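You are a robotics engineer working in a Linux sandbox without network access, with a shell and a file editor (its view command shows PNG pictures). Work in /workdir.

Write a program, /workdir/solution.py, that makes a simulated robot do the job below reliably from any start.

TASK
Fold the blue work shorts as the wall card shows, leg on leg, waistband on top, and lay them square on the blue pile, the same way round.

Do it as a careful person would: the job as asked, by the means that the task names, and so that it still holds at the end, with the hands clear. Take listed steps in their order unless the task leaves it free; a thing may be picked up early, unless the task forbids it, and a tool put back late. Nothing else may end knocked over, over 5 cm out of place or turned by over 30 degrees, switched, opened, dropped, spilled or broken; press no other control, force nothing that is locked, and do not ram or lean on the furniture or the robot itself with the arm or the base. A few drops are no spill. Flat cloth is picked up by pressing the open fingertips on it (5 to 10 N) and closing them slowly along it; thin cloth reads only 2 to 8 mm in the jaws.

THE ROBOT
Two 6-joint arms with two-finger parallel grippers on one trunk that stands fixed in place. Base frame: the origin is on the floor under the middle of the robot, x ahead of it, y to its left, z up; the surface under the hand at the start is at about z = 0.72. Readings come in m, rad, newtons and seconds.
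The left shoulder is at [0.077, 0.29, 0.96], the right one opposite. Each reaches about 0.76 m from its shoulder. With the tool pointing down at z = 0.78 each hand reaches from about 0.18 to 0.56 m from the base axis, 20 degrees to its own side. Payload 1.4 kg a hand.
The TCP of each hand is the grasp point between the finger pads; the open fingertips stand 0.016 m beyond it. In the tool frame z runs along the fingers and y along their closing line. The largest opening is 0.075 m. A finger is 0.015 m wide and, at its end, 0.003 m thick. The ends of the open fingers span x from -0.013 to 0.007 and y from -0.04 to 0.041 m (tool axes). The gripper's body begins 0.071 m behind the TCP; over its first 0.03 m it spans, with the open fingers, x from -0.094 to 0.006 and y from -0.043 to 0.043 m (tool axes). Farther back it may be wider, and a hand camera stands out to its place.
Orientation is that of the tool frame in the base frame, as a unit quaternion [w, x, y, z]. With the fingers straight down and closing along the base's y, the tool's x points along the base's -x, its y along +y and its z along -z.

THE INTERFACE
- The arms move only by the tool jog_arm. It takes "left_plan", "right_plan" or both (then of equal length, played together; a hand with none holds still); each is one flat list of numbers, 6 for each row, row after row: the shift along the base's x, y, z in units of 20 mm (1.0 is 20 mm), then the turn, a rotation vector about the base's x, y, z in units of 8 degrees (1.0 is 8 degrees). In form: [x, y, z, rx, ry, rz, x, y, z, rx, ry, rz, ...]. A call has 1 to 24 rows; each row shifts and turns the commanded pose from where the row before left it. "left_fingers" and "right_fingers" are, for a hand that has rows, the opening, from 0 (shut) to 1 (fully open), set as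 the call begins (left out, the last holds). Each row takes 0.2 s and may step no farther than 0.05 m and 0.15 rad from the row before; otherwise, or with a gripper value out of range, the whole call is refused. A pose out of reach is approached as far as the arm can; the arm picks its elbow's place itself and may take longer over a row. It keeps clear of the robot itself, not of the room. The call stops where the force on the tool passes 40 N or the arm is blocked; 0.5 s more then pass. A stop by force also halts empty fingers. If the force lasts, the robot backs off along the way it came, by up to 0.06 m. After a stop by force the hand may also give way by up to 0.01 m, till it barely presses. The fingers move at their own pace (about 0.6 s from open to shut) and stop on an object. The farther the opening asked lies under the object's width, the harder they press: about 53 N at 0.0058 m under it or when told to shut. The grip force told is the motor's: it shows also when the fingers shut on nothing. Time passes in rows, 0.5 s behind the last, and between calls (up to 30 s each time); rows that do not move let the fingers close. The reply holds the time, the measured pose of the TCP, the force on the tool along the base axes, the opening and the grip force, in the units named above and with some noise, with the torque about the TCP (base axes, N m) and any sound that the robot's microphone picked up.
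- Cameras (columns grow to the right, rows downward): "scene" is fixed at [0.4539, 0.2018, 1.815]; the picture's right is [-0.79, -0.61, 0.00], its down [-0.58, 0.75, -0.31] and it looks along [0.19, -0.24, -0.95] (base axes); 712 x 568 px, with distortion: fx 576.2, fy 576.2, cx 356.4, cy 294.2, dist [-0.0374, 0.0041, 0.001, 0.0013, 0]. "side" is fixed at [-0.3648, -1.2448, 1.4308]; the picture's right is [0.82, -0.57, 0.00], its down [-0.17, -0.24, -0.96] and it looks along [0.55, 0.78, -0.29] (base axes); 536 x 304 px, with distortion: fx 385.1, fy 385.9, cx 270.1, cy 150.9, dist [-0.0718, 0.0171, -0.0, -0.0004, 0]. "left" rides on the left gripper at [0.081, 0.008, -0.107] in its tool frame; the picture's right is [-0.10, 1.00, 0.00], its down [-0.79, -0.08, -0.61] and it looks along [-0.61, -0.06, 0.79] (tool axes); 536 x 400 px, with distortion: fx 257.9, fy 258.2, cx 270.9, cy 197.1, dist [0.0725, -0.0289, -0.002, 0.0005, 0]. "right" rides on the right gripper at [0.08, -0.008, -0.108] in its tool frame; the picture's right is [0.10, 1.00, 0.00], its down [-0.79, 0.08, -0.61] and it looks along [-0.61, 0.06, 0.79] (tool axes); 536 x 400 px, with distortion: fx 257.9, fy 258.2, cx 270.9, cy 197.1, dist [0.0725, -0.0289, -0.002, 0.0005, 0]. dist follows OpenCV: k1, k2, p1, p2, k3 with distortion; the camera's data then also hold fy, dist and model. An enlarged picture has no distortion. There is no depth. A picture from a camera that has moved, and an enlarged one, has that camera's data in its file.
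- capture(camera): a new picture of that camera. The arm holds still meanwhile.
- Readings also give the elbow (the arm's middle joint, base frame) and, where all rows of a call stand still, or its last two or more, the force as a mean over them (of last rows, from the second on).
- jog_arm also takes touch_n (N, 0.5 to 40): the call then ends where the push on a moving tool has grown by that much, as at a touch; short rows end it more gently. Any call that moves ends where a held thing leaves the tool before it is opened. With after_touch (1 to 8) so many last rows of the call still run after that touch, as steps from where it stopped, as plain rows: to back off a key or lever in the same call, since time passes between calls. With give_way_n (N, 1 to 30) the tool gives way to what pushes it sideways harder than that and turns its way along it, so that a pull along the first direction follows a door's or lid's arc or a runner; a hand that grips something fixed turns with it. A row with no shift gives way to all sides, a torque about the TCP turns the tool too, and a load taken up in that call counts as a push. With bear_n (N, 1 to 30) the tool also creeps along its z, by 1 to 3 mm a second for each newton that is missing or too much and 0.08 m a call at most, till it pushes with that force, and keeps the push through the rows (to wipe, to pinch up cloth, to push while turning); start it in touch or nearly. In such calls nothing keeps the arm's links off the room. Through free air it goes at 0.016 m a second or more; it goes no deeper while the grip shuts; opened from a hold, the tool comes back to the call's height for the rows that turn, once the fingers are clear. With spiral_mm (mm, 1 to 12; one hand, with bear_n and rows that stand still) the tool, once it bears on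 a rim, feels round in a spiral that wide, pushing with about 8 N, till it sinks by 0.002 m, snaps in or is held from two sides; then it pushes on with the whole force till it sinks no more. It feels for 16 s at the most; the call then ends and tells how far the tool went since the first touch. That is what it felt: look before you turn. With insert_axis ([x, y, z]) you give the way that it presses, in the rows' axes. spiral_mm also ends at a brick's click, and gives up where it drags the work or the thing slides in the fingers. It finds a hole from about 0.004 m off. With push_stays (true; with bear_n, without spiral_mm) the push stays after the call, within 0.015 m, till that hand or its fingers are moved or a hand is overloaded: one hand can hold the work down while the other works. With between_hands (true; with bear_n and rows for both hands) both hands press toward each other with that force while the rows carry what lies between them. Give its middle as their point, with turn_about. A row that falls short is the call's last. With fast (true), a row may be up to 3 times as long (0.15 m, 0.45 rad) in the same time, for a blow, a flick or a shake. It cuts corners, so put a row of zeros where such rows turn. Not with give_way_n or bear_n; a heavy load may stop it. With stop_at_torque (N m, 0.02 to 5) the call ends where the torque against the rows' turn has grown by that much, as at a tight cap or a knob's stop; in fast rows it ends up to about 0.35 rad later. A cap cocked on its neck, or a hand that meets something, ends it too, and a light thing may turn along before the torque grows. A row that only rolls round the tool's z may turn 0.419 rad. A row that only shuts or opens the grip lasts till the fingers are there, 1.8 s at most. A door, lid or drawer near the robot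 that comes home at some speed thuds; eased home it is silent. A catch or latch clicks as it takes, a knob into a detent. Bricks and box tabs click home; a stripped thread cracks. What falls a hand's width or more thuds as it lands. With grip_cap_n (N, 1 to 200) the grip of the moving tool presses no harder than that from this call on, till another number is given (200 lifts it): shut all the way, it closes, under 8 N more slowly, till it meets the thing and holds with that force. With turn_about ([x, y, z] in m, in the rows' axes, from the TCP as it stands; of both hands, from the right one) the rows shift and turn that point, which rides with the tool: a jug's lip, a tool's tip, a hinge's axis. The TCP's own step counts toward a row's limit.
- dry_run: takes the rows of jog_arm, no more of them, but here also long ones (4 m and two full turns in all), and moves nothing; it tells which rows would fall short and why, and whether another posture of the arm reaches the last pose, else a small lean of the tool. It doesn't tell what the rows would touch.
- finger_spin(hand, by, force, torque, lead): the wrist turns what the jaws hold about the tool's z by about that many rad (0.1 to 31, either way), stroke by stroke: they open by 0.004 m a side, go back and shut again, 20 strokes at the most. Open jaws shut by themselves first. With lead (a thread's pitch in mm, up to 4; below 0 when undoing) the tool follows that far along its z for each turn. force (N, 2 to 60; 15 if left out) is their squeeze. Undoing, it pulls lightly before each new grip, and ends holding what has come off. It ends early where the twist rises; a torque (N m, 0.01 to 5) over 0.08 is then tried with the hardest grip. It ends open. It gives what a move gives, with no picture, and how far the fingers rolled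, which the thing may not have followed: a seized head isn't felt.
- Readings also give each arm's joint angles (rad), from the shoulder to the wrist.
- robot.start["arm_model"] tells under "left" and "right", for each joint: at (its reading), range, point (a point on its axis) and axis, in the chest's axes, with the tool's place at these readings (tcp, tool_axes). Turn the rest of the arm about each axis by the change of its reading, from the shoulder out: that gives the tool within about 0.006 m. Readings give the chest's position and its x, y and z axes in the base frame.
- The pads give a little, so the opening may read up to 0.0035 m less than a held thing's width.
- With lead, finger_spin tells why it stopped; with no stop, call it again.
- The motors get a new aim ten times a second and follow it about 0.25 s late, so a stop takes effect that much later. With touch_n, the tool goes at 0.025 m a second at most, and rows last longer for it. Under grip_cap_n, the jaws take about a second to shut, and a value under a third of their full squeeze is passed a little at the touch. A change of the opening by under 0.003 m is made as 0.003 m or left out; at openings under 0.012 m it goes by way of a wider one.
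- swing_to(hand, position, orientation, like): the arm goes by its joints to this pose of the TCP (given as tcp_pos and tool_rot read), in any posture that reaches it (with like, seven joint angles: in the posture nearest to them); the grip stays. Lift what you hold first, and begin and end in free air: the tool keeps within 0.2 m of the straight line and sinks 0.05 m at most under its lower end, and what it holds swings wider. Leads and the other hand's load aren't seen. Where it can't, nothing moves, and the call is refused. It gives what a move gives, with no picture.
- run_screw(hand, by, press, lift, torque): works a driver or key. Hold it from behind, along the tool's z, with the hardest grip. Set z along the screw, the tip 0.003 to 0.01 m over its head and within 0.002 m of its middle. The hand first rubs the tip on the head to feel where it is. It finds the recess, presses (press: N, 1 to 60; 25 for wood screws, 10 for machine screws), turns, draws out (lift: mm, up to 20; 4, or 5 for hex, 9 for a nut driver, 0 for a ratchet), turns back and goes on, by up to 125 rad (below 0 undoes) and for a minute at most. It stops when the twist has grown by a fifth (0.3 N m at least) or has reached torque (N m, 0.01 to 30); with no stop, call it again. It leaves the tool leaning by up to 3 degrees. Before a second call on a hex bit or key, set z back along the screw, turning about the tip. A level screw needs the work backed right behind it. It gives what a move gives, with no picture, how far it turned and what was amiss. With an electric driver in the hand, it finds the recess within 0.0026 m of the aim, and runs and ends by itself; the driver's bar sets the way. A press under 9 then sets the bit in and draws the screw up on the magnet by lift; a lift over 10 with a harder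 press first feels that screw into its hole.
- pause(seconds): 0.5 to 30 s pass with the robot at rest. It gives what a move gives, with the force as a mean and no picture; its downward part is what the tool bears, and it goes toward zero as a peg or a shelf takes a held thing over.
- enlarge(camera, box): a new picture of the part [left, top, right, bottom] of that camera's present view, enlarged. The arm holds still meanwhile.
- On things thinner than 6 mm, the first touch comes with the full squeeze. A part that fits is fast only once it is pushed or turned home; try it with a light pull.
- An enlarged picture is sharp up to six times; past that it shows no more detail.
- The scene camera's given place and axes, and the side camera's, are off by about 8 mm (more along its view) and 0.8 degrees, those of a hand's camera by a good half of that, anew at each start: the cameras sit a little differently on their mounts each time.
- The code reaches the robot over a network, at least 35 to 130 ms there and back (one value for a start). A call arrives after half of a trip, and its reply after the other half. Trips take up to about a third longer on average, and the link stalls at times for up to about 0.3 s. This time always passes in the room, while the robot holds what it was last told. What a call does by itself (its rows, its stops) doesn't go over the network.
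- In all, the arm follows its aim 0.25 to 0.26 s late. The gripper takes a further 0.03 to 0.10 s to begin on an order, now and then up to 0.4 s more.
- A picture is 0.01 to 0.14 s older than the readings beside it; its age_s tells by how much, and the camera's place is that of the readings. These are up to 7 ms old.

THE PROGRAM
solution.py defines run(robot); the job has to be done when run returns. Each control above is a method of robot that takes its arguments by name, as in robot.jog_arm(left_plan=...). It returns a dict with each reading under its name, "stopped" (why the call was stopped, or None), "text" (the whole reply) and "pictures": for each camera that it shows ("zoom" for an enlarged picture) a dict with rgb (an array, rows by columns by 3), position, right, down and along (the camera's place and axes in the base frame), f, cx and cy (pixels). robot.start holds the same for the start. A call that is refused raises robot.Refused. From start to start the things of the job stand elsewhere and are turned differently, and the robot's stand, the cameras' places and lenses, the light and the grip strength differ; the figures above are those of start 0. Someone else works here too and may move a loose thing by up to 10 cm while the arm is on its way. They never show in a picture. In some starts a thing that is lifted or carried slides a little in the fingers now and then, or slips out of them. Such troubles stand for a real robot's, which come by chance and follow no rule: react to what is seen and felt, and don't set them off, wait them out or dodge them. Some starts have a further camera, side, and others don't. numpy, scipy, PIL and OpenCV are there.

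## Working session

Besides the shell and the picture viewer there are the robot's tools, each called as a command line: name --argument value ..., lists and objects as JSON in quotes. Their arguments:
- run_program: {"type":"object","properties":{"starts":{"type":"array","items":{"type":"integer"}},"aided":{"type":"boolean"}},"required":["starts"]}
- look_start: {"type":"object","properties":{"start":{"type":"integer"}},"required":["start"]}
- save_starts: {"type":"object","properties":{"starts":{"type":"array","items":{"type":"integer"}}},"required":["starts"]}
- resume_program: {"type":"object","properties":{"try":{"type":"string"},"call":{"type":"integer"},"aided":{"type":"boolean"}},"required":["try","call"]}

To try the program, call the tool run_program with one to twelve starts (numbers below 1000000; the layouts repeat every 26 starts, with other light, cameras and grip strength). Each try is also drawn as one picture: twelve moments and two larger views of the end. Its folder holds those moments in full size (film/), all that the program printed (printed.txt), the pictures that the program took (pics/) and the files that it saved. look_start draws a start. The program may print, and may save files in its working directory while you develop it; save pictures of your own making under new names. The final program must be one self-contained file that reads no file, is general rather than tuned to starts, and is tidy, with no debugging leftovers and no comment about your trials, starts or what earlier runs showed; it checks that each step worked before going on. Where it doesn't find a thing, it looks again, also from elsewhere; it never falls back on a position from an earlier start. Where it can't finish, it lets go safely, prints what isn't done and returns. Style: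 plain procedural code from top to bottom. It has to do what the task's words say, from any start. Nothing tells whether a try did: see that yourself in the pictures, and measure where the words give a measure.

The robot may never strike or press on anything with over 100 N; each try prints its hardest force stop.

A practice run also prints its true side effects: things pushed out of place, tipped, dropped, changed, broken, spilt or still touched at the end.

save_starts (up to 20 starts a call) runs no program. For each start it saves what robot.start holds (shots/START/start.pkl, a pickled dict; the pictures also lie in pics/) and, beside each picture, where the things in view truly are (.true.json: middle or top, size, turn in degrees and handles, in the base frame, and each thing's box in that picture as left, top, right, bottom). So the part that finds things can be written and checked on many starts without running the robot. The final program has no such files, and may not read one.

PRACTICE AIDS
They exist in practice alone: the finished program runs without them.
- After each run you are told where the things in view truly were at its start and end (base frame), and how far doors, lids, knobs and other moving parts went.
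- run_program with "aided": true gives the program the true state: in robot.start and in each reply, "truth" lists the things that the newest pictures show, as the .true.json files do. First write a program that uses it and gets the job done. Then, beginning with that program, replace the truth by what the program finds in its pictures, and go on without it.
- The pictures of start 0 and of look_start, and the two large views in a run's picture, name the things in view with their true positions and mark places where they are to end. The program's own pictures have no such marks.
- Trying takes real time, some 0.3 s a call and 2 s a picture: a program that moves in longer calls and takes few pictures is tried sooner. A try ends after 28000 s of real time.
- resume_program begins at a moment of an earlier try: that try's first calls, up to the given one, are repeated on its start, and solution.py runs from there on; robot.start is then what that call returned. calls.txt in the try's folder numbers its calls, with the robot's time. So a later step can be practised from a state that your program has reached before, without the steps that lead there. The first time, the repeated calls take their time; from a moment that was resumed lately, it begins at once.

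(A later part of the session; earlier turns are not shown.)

```bash
cd /workdir && ls && ls dev runs | head -150 && wc -l src/*.py
```

```text
dev
out
pics
runs
shots
solution.py
src
start0
dev:
card.py
data.py
dbg.py
e1.py
e10.py
e11.py
e12.py
e13.py
e2.py
e3.py
e4.py
e5.py
e6.py
e7.py
e8.py
e9.py
fake.py
fin.py
judge.py
k1.py
k10.py
k11.py
k12.py
k13.py
k14.py
k15.py
k16.py
k17.py
k2.py
k3.py
k4.py
k5.py
k6.py
k7.py
k8.py
k9.py
keys.pkl
kin.py
lay.py
lay2.py
lib0.py
miss.py
mk.py
mktows.py
off.py
orth.py
p1.py
p2.py
seg.py
sheet.py
slip.py
t1.py
t2.py
t3.py
t4.py
t5.py
t6.py
t7.py
t8.py
top.py
tow.py
towdata.py
v.py
var.sh
view.py
vis.py
x1.py
x2.py
x3.py
x4.py
x5.py
y1.py
y2.py
y3.py
z1.py
z2.py
z3.py
z4.py
zoom.py
zs.py

runs:
002_start0
003_start8
004_start8
005_start8
006_start8
007_start8
008_start8
009_start8
010_start8
011_start8
012_start8
013_start8
014_start8
015_start8
016_start8
017_start0
017_start1
017_start17
017_start5
018_start0
018_start15
018_start19
018_start5
019_start0
019_start15
019_start19
019_start4
019_start5
019_start7
021_start0
021_start104
021_start109
021_start130
021_start135
021_start26
021_start31
021_start5
021_start52
021_start57
021_start78
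021_start83
022_start0
022_start15
022_start19
022_start4
022_start5
022_start7
023_start109
023_start31
023_start5
023_start57
023_start83
024_start0
024_start15
024_start19
024_start4
024_start5
024_start7
025_start0
025_start15
025_start19
025_start4
025_start5
025_start7
026_start19
027_start19
028_start19
  241 src/a_base.py
  195 src/b_see.py
  470 src/c_steps.py
  906 total
```

```bash
cd /workdir && cat src/a_base.py
```

```text
"""Fold the work shorts leg on leg, then in half, and lay them square on the pile.

Lengths are metres and angles degrees (joints: radians), in the base frame.
A hand pose is (fingertips, rotation).  A place on the table is (x, y, heading).
"""
import cv2
import numpy as np
from scipy.optimize import least_squares
from scipy.spatial.transform import Rotation

TABLE = 0.72
HANDS = ('left', 'right')
SIDE = {'left': 1, 'right': -1}
JOINTS = [0, 1, 3, 4, 5, 6]     # the entries of the joint readings that move
FINGERTIP = 0.016               # from the TCP to the fingertips
OPEN = 0.02                     # fingers farther apart than this hold no cloth
UP = np.array([0.0, 0.0, 1.0])

# The cut of the shorts: u from the hems to the waistband, v from the middle seam to the left.
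LEFT_CUT = np.array([(0.189, 0), (0.183, 0.009), (0.165, 0.0175), (0, 0.035), (0, 0.3185), (0.17, 0.302),
                     (0.192, 0.286), (0.225, 0.284), (0.30, 0.266), (0.37, 0.238), (0.44, 0.198), (0.479, 0.197)])
RIGHT_CUT = LEFT_CUT * (1, -1)
CROTCH, HEM_CORNER = LEFT_CUT[0], LEFT_CUT[4]
SPREAD_CUT = np.vstack([LEFT_CUT, RIGHT_CUT[:0:-1]])
STRIP_CUT = np.vstack([(0.189, -0.009), (0.17, -0.023), (0, -0.039), RIGHT_CUT[4:], (0.479, -0.005)])
# Folded pairs about their middle, the waistband toward +u: the upper and the lower one of the pile.
FOLDED_CUT = np.array([(0.135, 0.152), (0.131, -0.040), (0.087, -0.043), (0.062, -0.059), (0.061, -0.137),
                       (-0.11, -0.130), (-0.137, -0.119), (-0.129, 0.157)])
LOWER_CUT = np.array([(0.125, 0.150), (0.125, -0.039), (0.087, -0.040), (0.06, -0.056), (0.053, -0.151),
                      (-0.05, -0.145), (-0.11, -0.134), (-0.146, -0.110), (-0.133, 0.155)])
# The shorts as they come out of the second fold.
PACKET_CUT = np.array([(0.143, 0.160), (0.141, 0.09), (0.147, -0.046), (0.09, -0.051), (0.061, -0.068), (0.059, -0.148),
                       (0.02, -0.152), (-0.05, -0.146), (-0.12, -0.128), (-0.137, -0.115), (-0.13, 0.16)])
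# A shape is a list of layers: (outline, height over the table).
SPREAD = [(SPREAD_CUT, 0.002), (SPREAD_CUT, 0.008)]
STRIP = [(STRIP_CUT, 0.003), (STRIP_CUT, 0.013)]
PACKET = [(PACKET_CUT, 0.006), (PACKET_CUT, 0.016)]
PILE = [(FOLDED_CUT, 0.030), (LOWER_CUT, 0.008)]
FULL_PILE = PILE + [(PACKET_CUT, 0.036), (PACKET_CUT, 0.052)]

state = {}


class Trouble(Exception):
    """A step can't be done."""


class Slip(Trouble):
    """The cloth has left the fingers."""


# ---------------------------------------------------------------- geometry

def turned(vector):
    return Rotation.from_rotvec(vector).as_matrix()


def spin(angle):
    c, s = np.cos(np.radians(angle)), np.sin(np.radians(angle))
    return np.array([[c, -s], [s, c]])


def direction(vector):
    return np.degrees(np.arctan2(vector[1], vector[0]))


def on_table(place, points):
    """Points of a thing that lies at this place, in the base frame."""
    return np.asarray(points) @ spin(place[2]).T + place[:2]


def in_own(place, points):
    return (np.asarray(points) - place[:2]) @ spin(place[2])


def placed(point, spot, heading):
    """The place of a thing that has its own point at this spot."""
    return np.r_[spot - spin(heading) @ point, heading]


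def outside(outline, points):
    """How far each point lies outside an outline (below 0: inside)."""
    sides = np.roll(outline, -1, 0) - outline
    d = points[:, None] - outline
    along = np.clip((d * sides).sum(2) / (sides * sides).sum(1), 0, 1)
    distance = np.sqrt(((d - along[..., None] * sides) ** 2).sum(2).min(1))
    spans = (d[..., 1] < 0) != (d[..., 1] < sides[:, 1])
    before = (d[..., 0] * sides[:, 1] - d[..., 1] * sides[:, 0]) * np.sign(sides[:, 1]) < 0
    return np.where((spans & before).sum(1) % 2, -distance, distance)


def rim(outline):
    """Points a centimetre apart along an outline, and the outward normals there."""
    points, normals = [], []
    for a, b in zip(outline, np.roll(outline, -1, 0)):
        length = np.linalg.norm(b - a)
        n = max(1, round(length / 0.01))
        points += [a + (b - a) * (k + 0.5) / n for k in range(n)]
        normals += [spin(90) @ (b - a) / length] * n
    points, normals = np.array(points), np.array(normals)
    return points, normals * np.sign(outside(outline, points + 0.001 * normals))[:, None]


# ---------------------------------------------------------------- the arms

def forward(hand, q):
    """The TCP and the tool's rotation at these joint angles, with each joint's point and axis."""
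    model = state['model'][hand]
    rotation, shift, points, axes = np.eye(3), state['chest'], [], []
    for angle, j in zip(q, JOINTS):
        point, axis = np.array(model['point'][j]), np.array(model['axis'][j])
        points.append(rotation @ point + shift)
        axes.append(rotation @ axis)
        step = cv2.Rodrigues(axis / np.linalg.norm(axis) * (angle - model['at'][j]))[0]
        shift, rotation = shift + rotation @ (point - step @ point), rotation @ step
    return rotation @ model['tcp'] + shift, rotation @ np.transpose(model['tool_axes']), np.array(points), np.array(axes)


def inverse(hand, tips, tool, q):
    """The joint readings near q that bring a hand to a true pose, and whether the arm takes them with ease."""
    for _ in range(15):
        tcp, rotation, points, axes = forward(hand, q + state['errors'][hand][:6])
        error = np.r_[tips - FINGERTIP * tool[:, 2] - tcp, 0.2 * Rotation.from_matrix(tool @ rotation.T).as_rotvec()]
        if np.linalg.norm(error) < 0.001:
            break
        slope = np.vstack([np.cross(axes, tcp - points).T, 0.2 * axes.T])
        change = slope.T @ np.linalg.solve(slope @ slope.T + 1e-4 * np.eye(6), error)
        q = q + change * min(1, 0.4 / np.abs(change).max())
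        q[2] = max(q[2], 0.5)
    low, high = np.array(state['model'][hand]['range'])[JOINTS].T
    low[2] = 0.65               # a straighter elbow is weak
    return q, np.linalg.norm(error) < 0.002 and (q > low + 0.06).all() and (q < high - 0.06).all()


def misreading(hand, q, offsets):
    """The rotation and shift that take a pose as read at q to where it truly is."""
    read_at, read_tool = forward(hand, q)[:2]
    true_at, true_tool = forward(hand, q + offsets)[:2]
    rotation = true_tool @ read_tool.T
    return rotation, true_at - rotation @ read_at


def joints(hand):
    return np.array(state['reply'][hand + '_joint angles'])[JOINTS]


def as_read(hand):
    w, x, y, z = state['reply'][hand + '_tool_rot']
    return np.array(state['reply'][hand + '_tcp_pos']), Rotation.from_quat([x, y, z, w]).as_matrix()


def where(hand):
    """The true pose of a hand."""
    tcp, tool = as_read(hand)
    rotation, shift = misreading(hand, joints(hand), state['errors'][hand][:6])
    return rotation @ (tcp + FINGERTIP * tool[:, 2]) + shift, rotation @ tool


def take_stock(hands):
    """Count the next move from where the hands are, so that it makes up for their trailing."""
    for hand in hands:
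        state['aim'][hand], state['command'][hand] = where(hand), as_read(hand)


def leant(tool, angle, heading):
    """Swing the fingers toward a heading."""
    return turned(np.radians(angle) * np.r_[spin(heading) @ (0, -1), 0]) @ tool


def pose(spot, height, yaw, *leans):
    """A hand pose over a spot, with any number of leans (angle, heading)."""
    tool = turned(np.radians(yaw) * UP) @ np.diag([-1.0, 1.0, -1.0])
    for angle, heading in leans:
        tool = leant(tool, angle, heading)
    return np.r_[spot, TABLE + height], tool


def within_reach(hand, tips, tool):
    """The pose with the fingers swung away from the shoulder by as much as the arm needs to reach it."""
    outward = direction(tips[:2] - state['model'][hand]['point'][0][:2])
    for angle in range(0, 70, 3):
        if inverse(hand, tips, leant(tool, angle, outward), joints(hand))[1]:
            return tips, leant(tool, angle, outward)
    return tips, tool


def raised(poses, height):
    return {hand: (tips + height * UP, tool) for hand, (tips, tool) in poses.items()}


def shifted(poses, shifts):
    return {hand: (tips + shifts[hand], tool) for hand, (tips, tool) in poses.items()}


def aimed(hands):
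    return {hand: state['aim'][hand] for hand in hands}


def width(hand):
    return state['reply'][hand + '_width']


def move(way, step=0.045, fingers=None, **options):
    """Take the hands through a list of {hand: pose}; tell whether they got to the last one."""
    hands = list(way[0])
    poses = {hand: [state['aim'][hand]] for hand in hands}
    for goal in way:
        start = {hand: poses[hand][-1] for hand in hands}
        goal = {hand: within_reach(hand, *goal[hand]) for hand in hands}
        shift = {hand: goal[hand][0] - start[hand][0] for hand in hands}
        turn = {hand: Rotation.from_matrix(goal[hand][1] @ start[hand][1].T).as_rotvec() for hand in hands}
        n = int(max(max(np.linalg.norm(shift[hand]) / step, np.linalg.norm(turn[hand]) / 0.125) for hand in hands)) + 1
        for hand in hands:
            poses[hand] += [(start[hand][0] + shift[hand] * k / n, turned(turn[hand] * k / n) @ start[hand][1])
                            for k in range(1, n + 1)]
    for first in range(1, len(poses[hands[0]]), 24):
        plans = dict(options)
        for hand in hands:
            q, offsets, rows = joints(hand), state['errors'][hand][:6], []
            for tips, tool in poses[hand][first:first + 24]:
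                q = inverse(hand, tips, tool, q)[0]
                rotation, shift = misreading(hand, q, offsets)
                last_tcp, last_tool = state['command'][hand]
                row_shift = rotation.T @ (tips - FINGERTIP * tool[:, 2] - shift) - last_tcp
                row_turn = Rotation.from_matrix(rotation.T @ tool @ last_tool.T).as_rotvec()
                row_shift *= min(1, 0.049 / (np.linalg.norm(row_shift) + 1e-9))
                row_turn *= min(1, 0.148 / (np.linalg.norm(row_turn) + 1e-9))
                rows += [*(row_shift / 0.02), *(np.degrees(row_turn) / 8)]
                state['aim'][hand] = tips, tool
                state['command'][hand] = last_tcp + row_shift, turned(row_turn) @ last_tool
            plans[hand + '_plan'] = [float(value) for value in rows]
            if fingers is not None:
                plans[hand + '_fingers'] = fingers
        state['reply'] = state['robot'].jog_arm(**plans)
        short = max(np.linalg.norm(where(hand)[0] - state['aim'][hand][0]) for hand in hands)
        if state['reply']['stopped'] or short > (0.1 if 'bear_n' in options else 0.05):
            take_stock(hands)
            return False
    return True
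```

```bash
cd /workdir && cat src/c_steps.py
```

```text
# ---------------------------------------------------------------- small actions

def look(cameras=('scene',) + HANDS):
    state['views'] = [see(camera) for camera in cameras]
    return state['views']


def overview():
    """Poses high over the table's near edge from which the hands' cameras see the work."""
    return {hand: pose((0.255, 0.26 * side), 0.33, -30 * side, (20, -25 * side)) for hand, side in SIDE.items()}


def watch_pose(pile):
    """Where the right hand's camera sees the pile and the table before it."""
    return pose((0.38, min(0.08, pile[1] - 0.48)), 0.31, 75, (28, 65))


def stand_back():
    """Take the open hands up, back along the table and then out to the overview."""
    up = {hand: (np.r_[tips[:2], max(tips[2], TABLE + 0.12)], tool) for hand, (tips, tool) in aimed(HANDS).items()}
    back = {hand: (np.r_[0.32, (2 * up[hand][0][1] + tips[1]) / 3, TABLE + 0.26], tool) for hand, (tips, tool) in overview().items()}
    move([up, back, overview()], fingers=1)
    take_stock(HANDS)


def find(name, shape, guess, shift=0.12, turn=16, part=None):
    """Locate a thing in the last pictures; failing that, look again from elsewhere and search more widely."""
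    place = locate(state['views'], shape, guess, shift, turn, part)
    if place is None:
        stand_back()
        views = look()
        move([{hand: pose((0.3, 0.2 * side), 0.29, -80 * side, (18, 0)) for hand, side in SIDE.items()}])
        state['views'] = views + look(HANDS)
        place = locate(state['views'], shape, guess, shift + 0.1, turn + 10, part)
        if place is None:
            raise Trouble(name + ' could not be found')
        stand_back()
    return place


def hover(poses, fingers):
    """Bring the hands over these poses, from above."""
    if not move([raised(poses, 0.14), raised(poses, 0.07)], fingers=fingers):
        raise Trouble('the hands did not get over the cloth')


def approach(places, find_again, poses_at, fingers):
    """Hover over the cloth and look again, until it is seen to lie where the hands are.  Gives its places."""
    for _ in range(4):
        hover(poses_at(places), fingers)
        look()
        places = find_again(places)
        if all(np.linalg.norm(tips + 0.07 * UP - state['aim'][hand][0]) < 0.025 for hand, (tips, _) in poses_at(places).items()):
            return places
    raise Trouble('the shorts do not lie still')


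def press(poses, force):
    """Set the fingertips on the cloth and bear on it."""
    take_stock(poses)
    move([raised(poses, 0.03), raised(poses, 0.003)], step=0.014)
    move([aimed(poses)] * 7, bear_n=force)


def lift(hands):
    """Go straight up from bearing on the cloth."""
    move([raised(aimed(hands), 0.08)], step=0.025)
    take_stock(hands)


def carry(way, step, thickness):
    """Move hands that hold cloth, and make sure that they still do."""
    arrived = move(way, step=step)
    if any(width(hand) < thickness for hand in way[0]):
        raise Slip('the cloth slipped out of the fingers')
    if not arrived and any(np.linalg.norm(where(hand)[0] - tips) > 0.08 for hand, (tips, _) in way[-1].items()):
        raise Trouble('a hand was stopped on its way')


def pinch(places, find_again, poses_at, opening, force, thickness):
    """Press open fingertips on the cloth and close them along it, until each hand holds enough.  Gives its places.

    A hand that comes up empty tries again a little to the side, while the other one holds on.
    """
    def empty_at(places):
        return {hand: (tips + aside, tool) for hand, (tips, tool) in poses_at(places).items() if not thickness < width(hand) < OPEN}

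    for attempt, aside in enumerate(((0, 0, 0), (0.007, 0.005, 0), (-0.003, -0.006, 0), (0.012, -0.003, 0), (0.003, 0.01, 0))):
        places = approach(places, find_again, empty_at, opening)
        poses = empty_at(places)
        press(poses, force + attempt)
        move([aimed(poses)] * 2, fingers=0, grip_cap_n=50, bear_n=force + attempt)
        poses = empty_at(places)
        if not poses:
            return places
        move([aimed(poses)] * 2, fingers=opening)
        lift(poses)
    raise Trouble('the cloth could not be pinched up')


def slide(way):
    """Press shut fingers on the cloth at the first poses, take it along through the others, stand back and look.

    Friction holds the soft arms back, so each stage aims ahead by what the last one lacked.
    """
    press(way[0], 3)
    lead = {hand: 0.003 * UP for hand in way[0]}
    for poses in way[1:]:
        if not move([shifted(poses, lead)], step=0.025, bear_n=1):
            break
        for hand in lead:
            lead[hand][:2] = np.clip(lead[hand][:2] + 0.7 * (poses[hand][0] - where(hand)[0])[:2], -0.06, 0.06)
    move([{hand: (np.r_[where(hand)[0][:2], tips[2]], tool) for hand, (tips, tool) in aimed(lead).items()}])
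    lift(lead)
    stand_back()
    look()


def let_go():
    """Set down whatever the hands hold and take them clear."""
    take_stock(HANDS)
    low = {hand: (np.r_[tips[:2], min(tips[2], TABLE + 0.06)], tool) for hand, (tips, tool) in aimed(HANDS).items()
           if 0.001 < width(hand) < OPEN}
    if low:
        move([low], step=0.02)
        move([aimed(low)], fingers=0.6)
    stand_back()


def persist(step):
    """Do a step.  After a slip, set the cloth down and begin the step anew from fresh pictures."""
    for _ in range(2):
        try:
            return step()
        except Slip:
            let_go()
            look()
    return step()


# ---------------------------------------------------------------- the steps

# Parts of the spread shorts: (u from, u to, v from, v to).
BODY = (0.22, 0.6, -0.4, 0.12)
INNER_LEG = (-0.1, 0.175, 0.0, 0.22)
LEFT_CORNERS = {'left': (0.37, 0.6, 0.07, 0.4), 'right': (-0.1, 0.16, 0.2, 0.4)}
RIGHT_ENDS = {'left': (0.3, 0.6, -0.4, -0.05), 'right': (-0.1, 0.16, -0.4, -0.15)}
RIGHT_HALF = (-0.1, 0.6, -0.4, -0.08)
# The first fold: where the hands pinch the left half, and where they lay it on the right one.
GRIPS = {'left': np.array([0.451, 0.190]), 'right': np.array([0.035, 0.3075])}
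LANDINGS = {'left': np.array([0.451, -0.182]), 'right': np.array([0.030, -0.293])}
RIDGE = np.array([0.206, -0.140])       # the middle of the second fold
# The folded shorts: where the left hand holds them, and the part that stays down.
HITCH = np.array([-0.090, 0.116])
TRAILING_PART = (-0.11, 0.2, -0.2, 0.13)
UNFURLING = np.array([-0.022, 0.010])   # how far the raised corner reaches out again as it is lowered
SQUARE = 3.3                            # the heading of the trailing part when the whole lies square


def find_pile(guess):
    """Look for the pile with both hands' cameras, from further places if need be."""
    for aside in (0, 0.08, -0.08):
        y = min(guess[1] + aside, state['home'][1] + 0.62)
        move([{'left': pose((0.26, y - 0.1), 0.31, 35, (18, 30)), 'right': watch_pose(guess)}])
        views = look()
        move([{'left': pose((0.29, y - 0.15), 0.31, 80, (20, 25))}])
        views = views + look(['left'])
        pile = locate(views, PILE, guess, 0.2, 30)
        if pile is not None:
            return pile, views
    raise Trouble('the pile could not be found')


def survey():
    """Find the shorts and the pile, and calibrate arms and cameras on their edges."""
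    for _ in range(3):
        state['errors'] = {camera: np.zeros(12) for camera in state['errors']}
        take_stock(HANDS)
        views = look(HANDS)
        move([overview()], fingers=1)
        views = views + look()
        shorts = search([views[2]], SPREAD, np.array([0.24, 0.0, 0.0]), 0.25, 24)
        for u, v, height, yaw, lean in ((0.08, 0.24, 0.29, -90, 18), (0.2, 0.18, 0.24, -90, 25),
                                        (0.22, 0.18, 0.09, -90, 15), (0.09, 0.20, 0.13, 0, 0)):
            move([{hand: pose(np.clip(on_table(shorts, (u, v * side)), (0.3, -0.34), (0.47, 0.34)), height, yaw * side, (lean, 0))
                   for hand, side in SIDE.items()}])
            views = views + look(HANDS)
        (state['home'],), _ = adjust(views, [(SPREAD, shorts)], (8, 3))
        pile, more = find_pile(np.r_[on_table(state['home'], (0.2, 0.55)), state['home'][2]])
        (state['home'], state['pile']), fits = adjust(views + more, [(SPREAD, state['home']), (PILE, pile)], (2, 0.7))
        stand_back()
        if np.mean(fits) > 0.5:
            return
    raise Trouble('the shorts are not to be seen spread flat')


def turn_shorts():
    """Give the spread shorts a quarter turn, so that their left side lies toward the robot."""
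    home = state['home']
    goal = on_table(home, CROTCH)
    goal += np.clip((0.47, -0.04) - goal, (-0.02, -0.03), (0.07, 0.02))
    grips = {'left': (0.37, 0.18), 'right': (0.15, -0.205)}

    def poses_at(shorts, s=0):
        crotch = on_table(shorts, CROTCH)
        spot = crotch + (goal - crotch) * s ** 3 + (0, 0.035 * np.sin(np.pi * s))
        place = placed(CROTCH, spot, shorts[2] + (home[2] + 90 - shorts[2]) * s)
        return {hand: pose(on_table(place, grips[hand]), 0, yaw) for hand, yaw in (('left', 55 * s - 115), ('right', 90 * s))}

    shorts = approach(home, lambda old: find('the shorts', SPREAD, old), poses_at, 0)
    slide([poses_at(shorts, s) for s in np.linspace(0, 1, 13)])
    state['shorts'] = placed(CROTCH, goal, home[2] + 88)


def bring_leg():
    """Draw the left leg, which lags in the turn, into line, and push its corner in to where a hand can pinch it.

    Gives the places of the parts that the hands are to pinch.
    """
    body = find('the turned shorts', SPREAD, state['shorts'], part=BODY)
    nearest = max(0.235, state['home'][0])
    crotch = on_table(body, CROTCH)
    leg = find('the left leg', SPREAD, placed(CROTCH, crotch, body[2] - 25), 0.04, 34, INNER_LEG)
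    if leg[2] < body[2] - 6:
        grip = next(((0.04, v) for v in np.arange(0.22, 0.08, -0.01) if on_table(leg, (0.04, v))[0] > nearest + 0.01), (0.04, 0.08))
        root = on_table(leg, CROTCH)
        way = [{'left': pose(on_table(body, (0.41, 0.08)), 0, -70),
                'right': pose(on_table(placed(CROTCH, root + (crotch - root) * s, leg[2] + (body[2] - leg[2]) * s), grip), 0, 88)}
               for s in np.linspace(0, 1, 6)]
        hover(way[0], 0)
        slide(way)
        leg = find('the left leg', SPREAD, body, 0.05, 14, INNER_LEG)
    for _ in range(3):
        push = nearest - on_table(leg, HEM_CORNER)[0]
        if push < 0.01:
            break
        grip = next(((0.05, v) for v in np.arange(0.27, 0.1, -0.01) if on_table(leg, (0.05, v))[0] > nearest - 0.015), (0.05, 0.1))
        spot, shift = on_table(leg, grip), (0.85 * push + 0.02) * np.array([1, 0.1])
        way = [{'right': pose(spot + shift * s, 0, 88, (6, 180))} for s in np.linspace(0, 1, 5)]
        hover(way[0], 0)
        slide(way)
        leg = find('the corner of the left leg', SPREAD, placed(grip, spot + shift, leg[2] + 8), 0.06, 24, LEFT_CORNERS['right'])
    return {'left': body, 'right': leg}


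def fold_leg_on_leg():
    """Take the left side by waistband and hem, draw the shorts near, and lay the left half on the right."""
    def find_again(old):
        return old | {hand: find('a corner of the left side', SPREAD, old[hand], 0.06, 14, LEFT_CORNERS[hand])
                      for hand in HANDS if width(hand) > OPEN}

    def poses_at(places):
        waist, hem = (on_table(places[hand], GRIPS[hand]) for hand in HANDS)
        return {'left': pose(waist, 0, places['left'][2] - 180),
                'right': pose(hem, 0, np.clip(places['right'][2], 80, 90 + 300 * max(0, hem[0] - 0.235)))}

    def held(x_left, z_left, lean_left, x_right, z_right, lean_right):
        span = np.linalg.norm(GRIPS['left'] - GRIPS['right']) - 0.004
        y = waist[1] - np.sqrt(span ** 2 - (z_left - z_right) ** 2 - (x_left - x_right) ** 2)
        return {'left': pose((x_left, waist[1]), z_left, -90, (lean_left, 0)),
                'right': pose((x_right, y), z_right, 90, (lean_right, 0))}

    def over(share, z_left, z_right, lean_left, lean_right):
        spots = {hand: on_table(ends[hand], LANDINGS[hand] * (1, share)) for hand in HANDS}
        return {'left': pose(spots['left'], z_left, ends['left'][2] - 180, (lean_left, 0)),
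                'right': pose(spots['right'], z_right, ends['right'][2], (lean_right, 0))}

    def update_ends(shift, turn):
        for hand in HANDS:
            seen = locate(state['views'], SPREAD, ends[hand], shift, turn, RIGHT_ENDS[hand])
            ends[hand] = ends[hand] if seen is None else seen

    pinch(bring_leg(), find_again, poses_at, 0.6, 7, 0.0013)
    waist, hem = (state['aim'][hand][0] for hand in HANDS)
    back = max(0.225, state['home'][0] - 0.06)
    carry([held(waist[0] + 0.01, 0.04, -10, hem[0] + 0.015, 0.05, -10), held(waist[0], 0.10, -20, hem[0] + 0.01, 0.18, -15)], 0.03, 0.001)
    take_stock(HANDS)
    carry([held(back + 0.06, 0.16, -10, back + 0.01, 0.27, 5), held(back + 0.05, 0.22, 0, back, 0.35, 15)], 0.03, 0.001)
    lower = locate(look(), SPREAD, placed(CROTCH, np.array([back + 0.1, waist[1] - 0.26]), 96), part=RIGHT_HALF)
    if lower is None:
        raise Trouble('the right half could not be found')
    ends = {hand: lower for hand in HANDS}
    update_ends(0.05, 14)
    move([over(0, 0.17, 0.29, -10, 10), over(0.5, 0.11, 0.18, -20, 10), over(0.85, 0.05, 0.065, -25, 0)], step=0.03)
    look()
    update_ends(0.03, 6)
    take_stock(HANDS)
    move([over(1, 0.016, 0.016, -25, 0)], step=0.015)
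    move([shifted(aimed(HANDS), dict.fromkeys(HANDS, (0.005, 0, 0)))], fingers=0.25)
    move([shifted(aimed(HANDS), dict.fromkeys(HANDS, (0.015, 0, 0.05)))], step=0.015)
    stand_back()
    look()
    state['shorts'] = find_strip(lower)
    if sticks_out(beside(state['views'], PILE, state['pile']), STRIP, state['shorts']) > 0.04:
        raise Trouble('the legs do not lie on each other')


def find_strip(guess, turn=16):
    return find('the shorts folded leg on leg', STRIP, guess, turn=turn)


def turn_strip():
    """Turn the folded shorts back, so that their hems lie toward the robot again."""
    pile, strip = state['pile'], state['shorts']
    goal = np.array([np.clip(state['home'][0] + 0.18, 0.43, 0.46), min(0.06, pile[1] - 0.35)])
    grips = {'left': ((0.35, -0.05), -50), 'right': ((0.07, -0.23), 38)}

    def poses_at(strip, s=0):
        start, heading = on_table(strip, RIDGE), strip[2] + (-17 - strip[2]) * s
        spot = start + (goal - start) * s
        if s > 0:               # keep the waistband's corner off the pile
            spot[1] = min(spot[1], pile[1] - 0.485 + 0.003 * max(0, 50 - heading))
        place = placed(RIDGE, spot, heading)
        return {hand: pose(on_table(place, grip), 0, 0.8 * heading + yaw, (12 * s, -90 * SIDE[hand]))
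                for hand, (grip, yaw) in grips.items()}

    for _ in range(3):
        strip = approach(strip, find_strip, poses_at, 0)
        slide([poses_at(strip, s) for s in np.linspace(0, 1, 15)])
        strip = find_strip(placed(RIDGE, goal, -12), 40)
        if strip[2] < 0:
            state['shorts'] = strip
            return
    raise Trouble('the folded shorts do not turn')


def on_ridge(middle, heading, height, lean):
    """Both hands on the line of the second fold, their fingers closing across it."""
    return {hand: pose(middle + spin(heading) @ (0, 0.105 * SIDE[hand]), height, heading + 90, (tilt, heading + 90), (lean, heading))
            for hand, tilt in (('left', -5), ('right', 20))}


def fold_in_half():
    """Lift the shorts by the line of the fold and lay them down with the legs under the waistband.

    The left hand keeps hold of its corner.
    """
    def along(s, height, lean):
        return on_ridge(end + spin(heading) @ (s, 0), heading, height, lean)

    state['pile'] = find_pile(state['pile'])[0]
    stand_back()
    strip = pinch(state['shorts'], find_strip, lambda place: on_ridge(on_table(place, RIDGE), place[2] + 1, 0, 0), 1, 9, 0.005)
    middle, heading = on_table(strip, RIDGE), max(state['pile'][2], -4) - 23
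    end = np.clip(on_table(state['pile'], (-0.04, -0.35)), (0.38, -0.1), (0.40, 0.25)) - spin(heading) @ (0, 0.105)
    carry([on_ridge(middle + (0.01, 0), strip[2], 0.10, 8)], 0.035, 0.004)
    take_stock(HANDS)
    carry([on_ridge(middle + (0.04, 0), (strip[2] + heading) / 2, 0.21, 30), along(0.24, 0.32, 52), along(0.31, 0.32, 60)], 0.035, 0.004)
    carry([along(0.32, 0.29, 60), along(0.26, 0.255, 55), along(0.235, 0.21, 50), along(0.15, 0.16, 40),
           along(0.07, 0.09, 35), along(0, 0.04, 30)], 0.025, 0.004)
    move([aimed(['right'])], fingers=0.6)
    move([{'right': along(-0.02, 0.06, 20)['right']}, {'right': along(-0.02, 0.14, 5)['right']},
          {'right': pose(end + (0, -0.2), 0.28, 70, (20, 60))}, {'right': watch_pose(state['pile'])}])
    state['shorts'] = placed(HITCH, where('left')[0][:2], heading)


def trail(path, heading):
    """The headings that the folded shorts take as their corner is drawn along a path toward the pile.

    They swing in behind the hand like a trailer, a shorter one while they are all on the table.
    """
    headings = [heading]
    for spot, step in zip(path, np.diff(path, axis=0)):
        free = np.interp(spot[1], (-0.17, -0.09), (1, 0))
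        drawbar, length = headings[-1] + 111 + 14 * free, 0.219 - 0.064 * free
        headings.append(headings[-1] + np.degrees(np.linalg.norm(step) / length * np.sin(np.radians(direction(step) - drawbar))))
    return headings


def tow_path(start, heading, hitch):
    """The curve to the pile's corner after which the shorts lie square, in the pile's own frame."""
    s = np.linspace(0, 1, int(np.linalg.norm(hitch - start) / 0.025) + 2)[:, None]
    paths = [(1 - s) ** 2 * start + 2 * s * (1 - s) * (bend, 0.085) + s ** 2 * (hitch + UNFURLING)
             for bend in np.arange(-0.06, 0.24, 0.005)]
    return min(paths, key=lambda path: abs(trail(path, heading)[-1] - SQUARE))


def find_packet(guess):
    return find('the folded shorts', PACKET, guess, 0.08, 20, TRAILING_PART)


def at_corner(spot, heading, height, lean, tilt):
    """The left hand at the corner of the folded shorts, whose spot and heading are in the pile's own frame."""
    yaw = state['pile'][2] + heading
    return {'left': pose(on_table(state['pile'], spot), height, yaw + 90, (tilt, yaw + 90), (lean, yaw))}


def hitch_on(packet):
    """Where the hand holds the folded shorts, allowing for the slack that comes out as they swing into line."""
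    seen, askew = in_own(packet, where('left')[0][:2]), state['pile'][2] - packet[2]
    return HITCH + np.clip((0.4, 0.75) * (seen - HITCH) + 0.00045 * (31 - askew), -0.02, 0.02)


def tow(hitch, halt):
    """Draw the folded shorts along their curve, until the hand has come to this v of the pile."""
    pile = state['pile']
    heading = state['shorts'][2] - pile[2]
    path = tow_path(in_own(pile, where('left')[0][:2]), heading, hitch)
    headings, to_go = trail(path, heading), np.linalg.norm(path - path[-1], axis=1)
    move([at_corner(path[k], headings[k], np.interp(to_go[k], (0, 0.11), (0.06, 0.085)), 19 + 22 * to_go[k],
                    np.interp(to_go[k], (0.11, 0.26, 0.5), (38, 20, -5)))
          for k in range(1, max(2, np.sum(path[:, 1] < halt)))], step=0.03)
    spot = where('left')[0][:2]
    state['shorts'] = placed(hitch, spot, pile[2] + headings[np.linalg.norm(on_table(pile, path) - spot, axis=1).argmin()])
    if width('left') < 0.004:
        raise Slip('the folded shorts slipped out of the fingers')


def lay_on_pile():
    """Draw the folded shorts by their raised corner onto the pile, looking twice on the way, and let go."""
    def corner_grip(packet):
        spot = in_own(state['pile'], on_table(packet, HITCH - (0.015, 0)))
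        return at_corner(spot, packet[2] - state['pile'][2], 0.035 if spot[1] > -0.16 else 0.005, 0, 10)

    if width('left') > OPEN:
        move([{'right': watch_pose(state['pile'])}])
        state['shorts'] = pinch(find_packet(state['shorts']), find_packet, corner_grip, 1, 9, 0.005)
        lift(['left'])
    pile = locate(beside(look(), PACKET, state['shorts']), PILE, state['pile'])
    if pile is not None and np.linalg.norm(pile[:2] - state['pile'][:2]) > 0.015:
        state['pile'] = pile
    take_stock(['left'])
    hitch, recognised = HITCH, False
    for halt in (-0.11, -0.01):
        tow(hitch, halt)
        views = beside(look(['scene', 'right']), PILE, state['pile'])
        packet = locate(views, PACKET, state['shorts'], 0.04, 16, TRAILING_PART)
        if packet is not None:
            state['shorts'], recognised = packet, True
            hitch = hitch_on(packet)
    if not recognised:
        raise Trouble('the second fold has not left the shorts in shape')
    tow(hitch, np.inf)
    take_stock(['left'])
    move([at_corner(hitch + UNFURLING, 0, 0.05, 20, 38)])
    move([aimed(['left'])], fingers=0.6)
    move([at_corner(hitch + UNFURLING - (0.015, 0.025), 0, 0.10, 10, 38)])


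def pat_flat():
    """Press the roll of the fold down, with the wrist leaning away from the wall; then look at the pile."""
    pile = state['pile']
    take_stock(['left'])
    for v in (0.13, 0.085, 0.035, -0.025, -0.085):
        pat = {'left': pose(on_table(pile, (-0.1, v)), 0.045, pile[2] + 90, (22 + 125 * v, pile[2] + 90))}
        move([raised(pat, 0.05)], fingers=0)
        move([raised(pat, -0.023), raised(pat, -0.023), raised(pat, 0.05)], step=0.02)
    move([{'left': pose((0.26, pile[1] - 0.1), 0.31, 35, (18, 30))}], fingers=1)
    if sticks_out(look(['scene', 'left']), FULL_PILE, pile) > 0.035:
        raise Trouble('the shorts stick out over the pile')


def run(robot):
    state.update(robot=robot, reply=robot.start, model=robot.start['arm_model'], chest=np.array(robot.start['chest position']),
                 errors=dict.fromkeys(('scene',) + HANDS), blue={}, aim={}, command={})
    to_do = ['folding leg on leg', 'folding in half', 'laying square on the pile']
    try:
        survey()
        turn_shorts()
        persist(fold_leg_on_leg)
        to_do.pop(0)
        turn_strip()
        persist(fold_in_half)
        to_do.pop(0)
        persist(lay_on_pile)
        pat_flat()
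        print('The shorts lie folded on the pile.')
    except (Trouble, robot.Refused) as trouble:
        print(f'Not done: {", ".join(to_do)}; {trouble}.')
        let_go()
```

```bash
cd /workdir && cat src/b_see.py
```

```text
# ---------------------------------------------------------------- seeing

def blueness(rgb, blur):
    smooth = cv2.GaussianBlur(rgb.astype(np.float32), (0, 0), blur) + 6
    return np.log(smooth[..., 2] / smooth[..., 0]), smooth.mean(2)


def cloth_blueness(rgb):
    """How blue the cloth is to this camera, from a picture that shows cloth and table."""
    blue, light = blueness(rgb, 2)
    pale = np.median(blue[light > np.percentile(light, 80)])
    cloth = (blue > pale + 0.28) & (blue < pale + 0.58)
    return np.median(blue[cloth]) if cloth.mean() > 0.02 else None


def see(camera):
    """Take a picture.  Its view holds labels (1 cloth, -1 table, 0 other) and rays to the cloth's edges."""
    picture = state['robot'].capture(camera=camera)['pictures'][camera]
    if state['blue'].get(camera) is None:
        state['blue'][camera] = cloth_blueness(picture['rgb'])
    level = state['blue'][camera]
    view = {'camera': camera, 'joints': joints(camera) if camera in HANDS else None,
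            'position': np.array(picture['position']),
            'axes': np.transpose([picture['right'], picture['down'], picture['along']]),
            'lens': np.array([[picture['f'], 0, picture['cx']], [0, picture.get('fy', picture['f']), picture['cy']], [0, 0, 1]]),
            'bend': np.array(picture.get('dist', [0] * 5), float),
            'labels': np.zeros(picture['rgb'].shape[:2], np.float32), 'rays': np.zeros((0, 3))}
    if level is None:
        return view
    blue, light = blueness(picture['rgb'], 1.6)
    blue -= level
    cloth = cv2.morphologyEx(((blue > -0.12) & (blue < 0.2)).astype(np.uint8), cv2.MORPH_OPEN, np.ones((3, 3)))
    lit = light > (1.15 * np.median(light[cloth > 0]) if cloth.any() else 0)
    table = cv2.morphologyEx(((blue < -0.34) & (blue > -0.6) & lit).astype(np.uint8), cv2.MORPH_OPEN, np.ones((2, 2)))
    view['labels'] = cloth.astype(np.float32) - table
    between = (cv2.distanceTransform(1 - cloth, cv2.DIST_L2, 3) < 4) & (cv2.distanceTransform(1 - table, cv2.DIST_L2, 3) < 3.5)
    over = blueness(picture['rgb'], 1)[0] - (level - 0.29)
    edges = []
    for dy, dx in ((0, 1), (1, 0)):
        a, b = over[:over.shape[0] - dy, :over.shape[1] - dx], over[dy:, dx:]
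        y, x = np.nonzero((a * b < 0) & between[:a.shape[0], :a.shape[1]])
        share = a[y, x] / (a[y, x] - b[y, x])
        edges.append(np.c_[x + share * dx, y + share * dy])
    edges = np.vstack(edges)
    if len(edges):
        edges = edges[np.unique(edges // 4, axis=0, return_index=True)[1]]
        flat = cv2.undistortPoints(edges[:, None].astype(float), view['lens'], view['bend'])[:, 0]
        rays = np.c_[flat, np.ones(len(flat))]
        view['rays'] = rays[rays @ view['axes'][2] < -0.3 * np.linalg.norm(rays, axis=1)]
    return view


def viewpoint(view, errors):
    """The true position and axes of a view's camera.  Errors: six joint offsets, the mount's turn, its shift."""
    error = errors[view['camera']]
    position, axes = view['position'] + view['axes'] @ error[9:], view['axes'] @ turned(error[6:9])
    if view['joints'] is None:
        return position, axes
    rotation, shift = misreading(view['camera'], view['joints'], error[:6])
    return rotation @ position + shift, rotation @ axes


def sight_lines(views, errors):
    """Each edge ray as its spot at table height, its run for each metre of height, and that spot's likely error."""
    lines = []
    for view in views:
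        position, axes = viewpoint(view, errors)
        rays, height = view['rays'] @ axes.T, position[2] - TABLE
        run = rays[:, :2] / np.minimum(rays[:, 2:], -0.05)
        blur = 0.0015 if view['joints'] is None else 0.005
        lines.append(np.c_[position[:2] - run * height, run, 0.001 + blur * height * (1 + (run ** 2).sum(1))])
    return np.vstack(lines)


def miss(lines, shape, place):
    """How far each sight line passes outside a shape at this place."""
    return np.min([outside(outline, in_own(place, lines[:, :2] + height * lines[:, 2:4])) for outline, height in shape], 0)


def labels_at(views, spots, height):
    """What the views show at these spots: from 1 (cloth) to -1 (table); 0 where they don't tell."""
    total, count = 0, 0
    for view in views:
        position, axes = viewpoint(view, state['errors'])
        ahead = (np.c_[spots, np.full(len(spots), TABLE + height)] - position) @ axes
        flat = ahead[:, :2] / np.maximum(ahead[:, 2:], 1e-3)
        r2 = (flat ** 2).sum(1, keepdims=True)
        pixels = flat * (1 + view['bend'][0] * r2 + view['bend'][1] * r2 ** 2) @ view['lens'][:2, :2] + view['lens'][:2, 2]
        rows, columns = view['labels'].shape
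        shown = (r2[:, 0] < 2) & (pixels >= 0).all(1) & (pixels <= (columns - 1, rows - 1)).all(1)
        x, y = np.where(shown[:, None], pixels, 0).round().astype(int).T
        label = view['labels'][y, x] * shown * (2 if view['joints'] is None else 1)
        total, count = total + label, count + np.abs(label)
    return total / np.maximum(count, 1)


def within(points, part):
    if part is None:
        return np.ones(len(points), bool)
    return (points[:, 0] > part[0]) & (points[:, 0] < part[1]) & (points[:, 1] > part[2]) & (points[:, 1] < part[3])


def search(views, shape, guess, shift, turn, part=None):
    """The place near the guess where most of the outline has cloth inside it and table outside."""
    points, normals = rim(shape[0][0])
    points, normals = points[within(points, part)], normals[within(points, part)]
    middle = points.mean(0)
    centre, cell = on_table(guess, middle), 0.005
    half = int((np.linalg.norm(points - middle, axis=1).max() + shift + 0.03) / cell) + 2
    grid = np.stack(np.meshgrid(*[np.arange(-half, half + 1)] * 2, indexing='ij'), -1).reshape(-1, 2)
    chart = labels_at(views, centre + cell * grid, np.mean([height for _, height in shape]))
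    chart = cv2.GaussianBlur(chart.reshape(2 * half + 1, -1), (0, 0), 1).ravel()
    steps = grid[(np.abs(grid).max(1) <= shift / cell) & (grid % 2 == 0).all(1)]
    stride = np.array([2 * half + 1, 1])
    best = (-np.inf, guess)
    for change in np.arange(-(turn // 2), turn // 2 + 1) * 2.0:
        heading = guess[2] + change
        inner, outer = [(((points - middle + band * normals) @ spin(heading).T / cell).round().astype(int) + half) @ stride
                        for band in (-0.012, 0.012)]
        cells = (steps @ stride)[:, None]
        score = np.clip(np.minimum(chart[cells + inner], -chart[cells + outer]), -0.4, 1).mean(1)
        score -= 0.03 * ((steps * cell / shift) ** 2).sum(1) + 0.03 * (change / turn) ** 2
        if score.max() > best[0]:
            best = score.max(), placed(middle, centre + cell * steps[score.argmax()], heading)
    return best[1]


def locate(views, shape, guess, shift=0.12, turn=16, part=None):
    """The place of a shape, or of a part (u from, u to, v from, v to) of it; None if the views don't show it."""
    place = search(views, shape, guess, shift, turn, part)
    points, normals = rim(shape[0][0])
    points, normals = points[within(points, part)], normals[within(points, part)]
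    middle, height = points.mean(0), np.mean([height for _, height in shape])
    lines = sight_lines(views, state['errors'])
    for band, scale in ((0.02, 3), (0.01, 1)):
        spots = in_own(place, lines[:, :2] + height * lines[:, 2:4])
        near = lines[within(spots, part) & (np.abs(miss(lines, shape, place)) < band)]
        if len(near) < 10:
            return None
        centre, heading = on_table(place, middle), place[2]
        fit = least_squares(lambda x: np.r_[miss(near, shape, placed(middle, centre + x[:2] / 100, heading + x[2])) / near[:, 4], x / 2],
                            np.zeros(3), loss='cauchy', f_scale=scale, diff_step=1e-4)
        place = placed(middle, centre + fit.x[:2] / 100, heading + fit.x[2])
    deep, inner, outer = [labels_at(views, on_table(place, points + band * normals), height) for band in (-0.025, -0.012, 0.012)]
    agrees, differs = np.mean((inner > 0.3) & (outer < -0.3)), np.mean((deep < -0.3) & (inner < -0.3))
    doubt = np.sqrt(np.diag(np.linalg.inv(fit.jac.T @ fit.jac)))
    return place if agrees > 0.25 and differs < 0.15 and doubt[:2].max() < 0.3 else None


def beside(views, shape, place):
    """The views without the edges that belong to this shape."""
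    return [dict(view, rays=view['rays'][miss(sight_lines([view], state['errors']), shape, place) > 0.008]) for view in views]


def sticks_out(views, shape, place):
    """How far the cloth's edges reach beyond a shape, stray points aside."""
    misses = miss(sight_lines(views, state['errors']), shape, place)
    misses = misses[np.abs(misses) < 0.15]
    return np.percentile(misses, 95) if len(misses) else np.inf


def adjust(views, things, scales):
    """Fit the errors of arms and cameras, and the places of the things, to all these views together.

    things is a list of (shape, place).  Gives the new places and, for each view, the share of its edges that fit.
    """
    cameras = sorted({view['camera'] for view in views})
    likely = {camera: np.r_[[0.045] * 6, [0.008] * 3, [0.004] * 3] if camera in HANDS else
              np.r_[[0] * 6, [0.014] * 3, [0.012] * 3] for camera in cameras}
    thinned = [dict(view, rays=view['rays'][::len(view['rays']) // 150 + 1]) for view in views]

    def unpack(x):
        errors = {camera: x[12 * k:12 * k + 12] * likely[camera] for k, camera in enumerate(cameras)}
        return errors, [place + change * (0.03, 0.03, 3) for (_, place), change in zip(things, x[12 * len(cameras):].reshape(-1, 3))]

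    def misses(x, some):
        errors, places = unpack(x)
        lines = sight_lines(some, errors)
        return np.min([miss(lines, shape, place) for (shape, _), place in zip(things, places)], 0) / lines[:, 4]

    def costs(x, scale):
        errors, edges = unpack(x)[0], misses(x, thinned)
        # Joint offsets mostly turn the hand; they leave the TCP within some millimetres of its reading.
        drift = [forward(view['camera'], view['joints'] + errors[view['camera']][:6])[0] - forward(view['camera'], view['joints'])[0]
                 for view in views if view['joints'] is not None]
        return np.r_[0.3 * np.sign(edges) * np.sqrt(np.log1p((edges / scale) ** 2)), x, np.ravel(drift) / 0.004]

    x = np.r_[np.concatenate([state['errors'][camera] / np.maximum(likely[camera], 1e-9) for camera in cameras]), np.zeros(3 * len(things))]
    for scale in scales:
        x = least_squares(costs, x, args=(scale,), max_nfev=8, ftol=1e-3).x
    errors, places = unpack(x)
    state['errors'].update(errors)
    return places, [np.mean(np.abs(misses(x, [view])) < 1.5) if len(view['rays']) else 0 for view in thinned]
```

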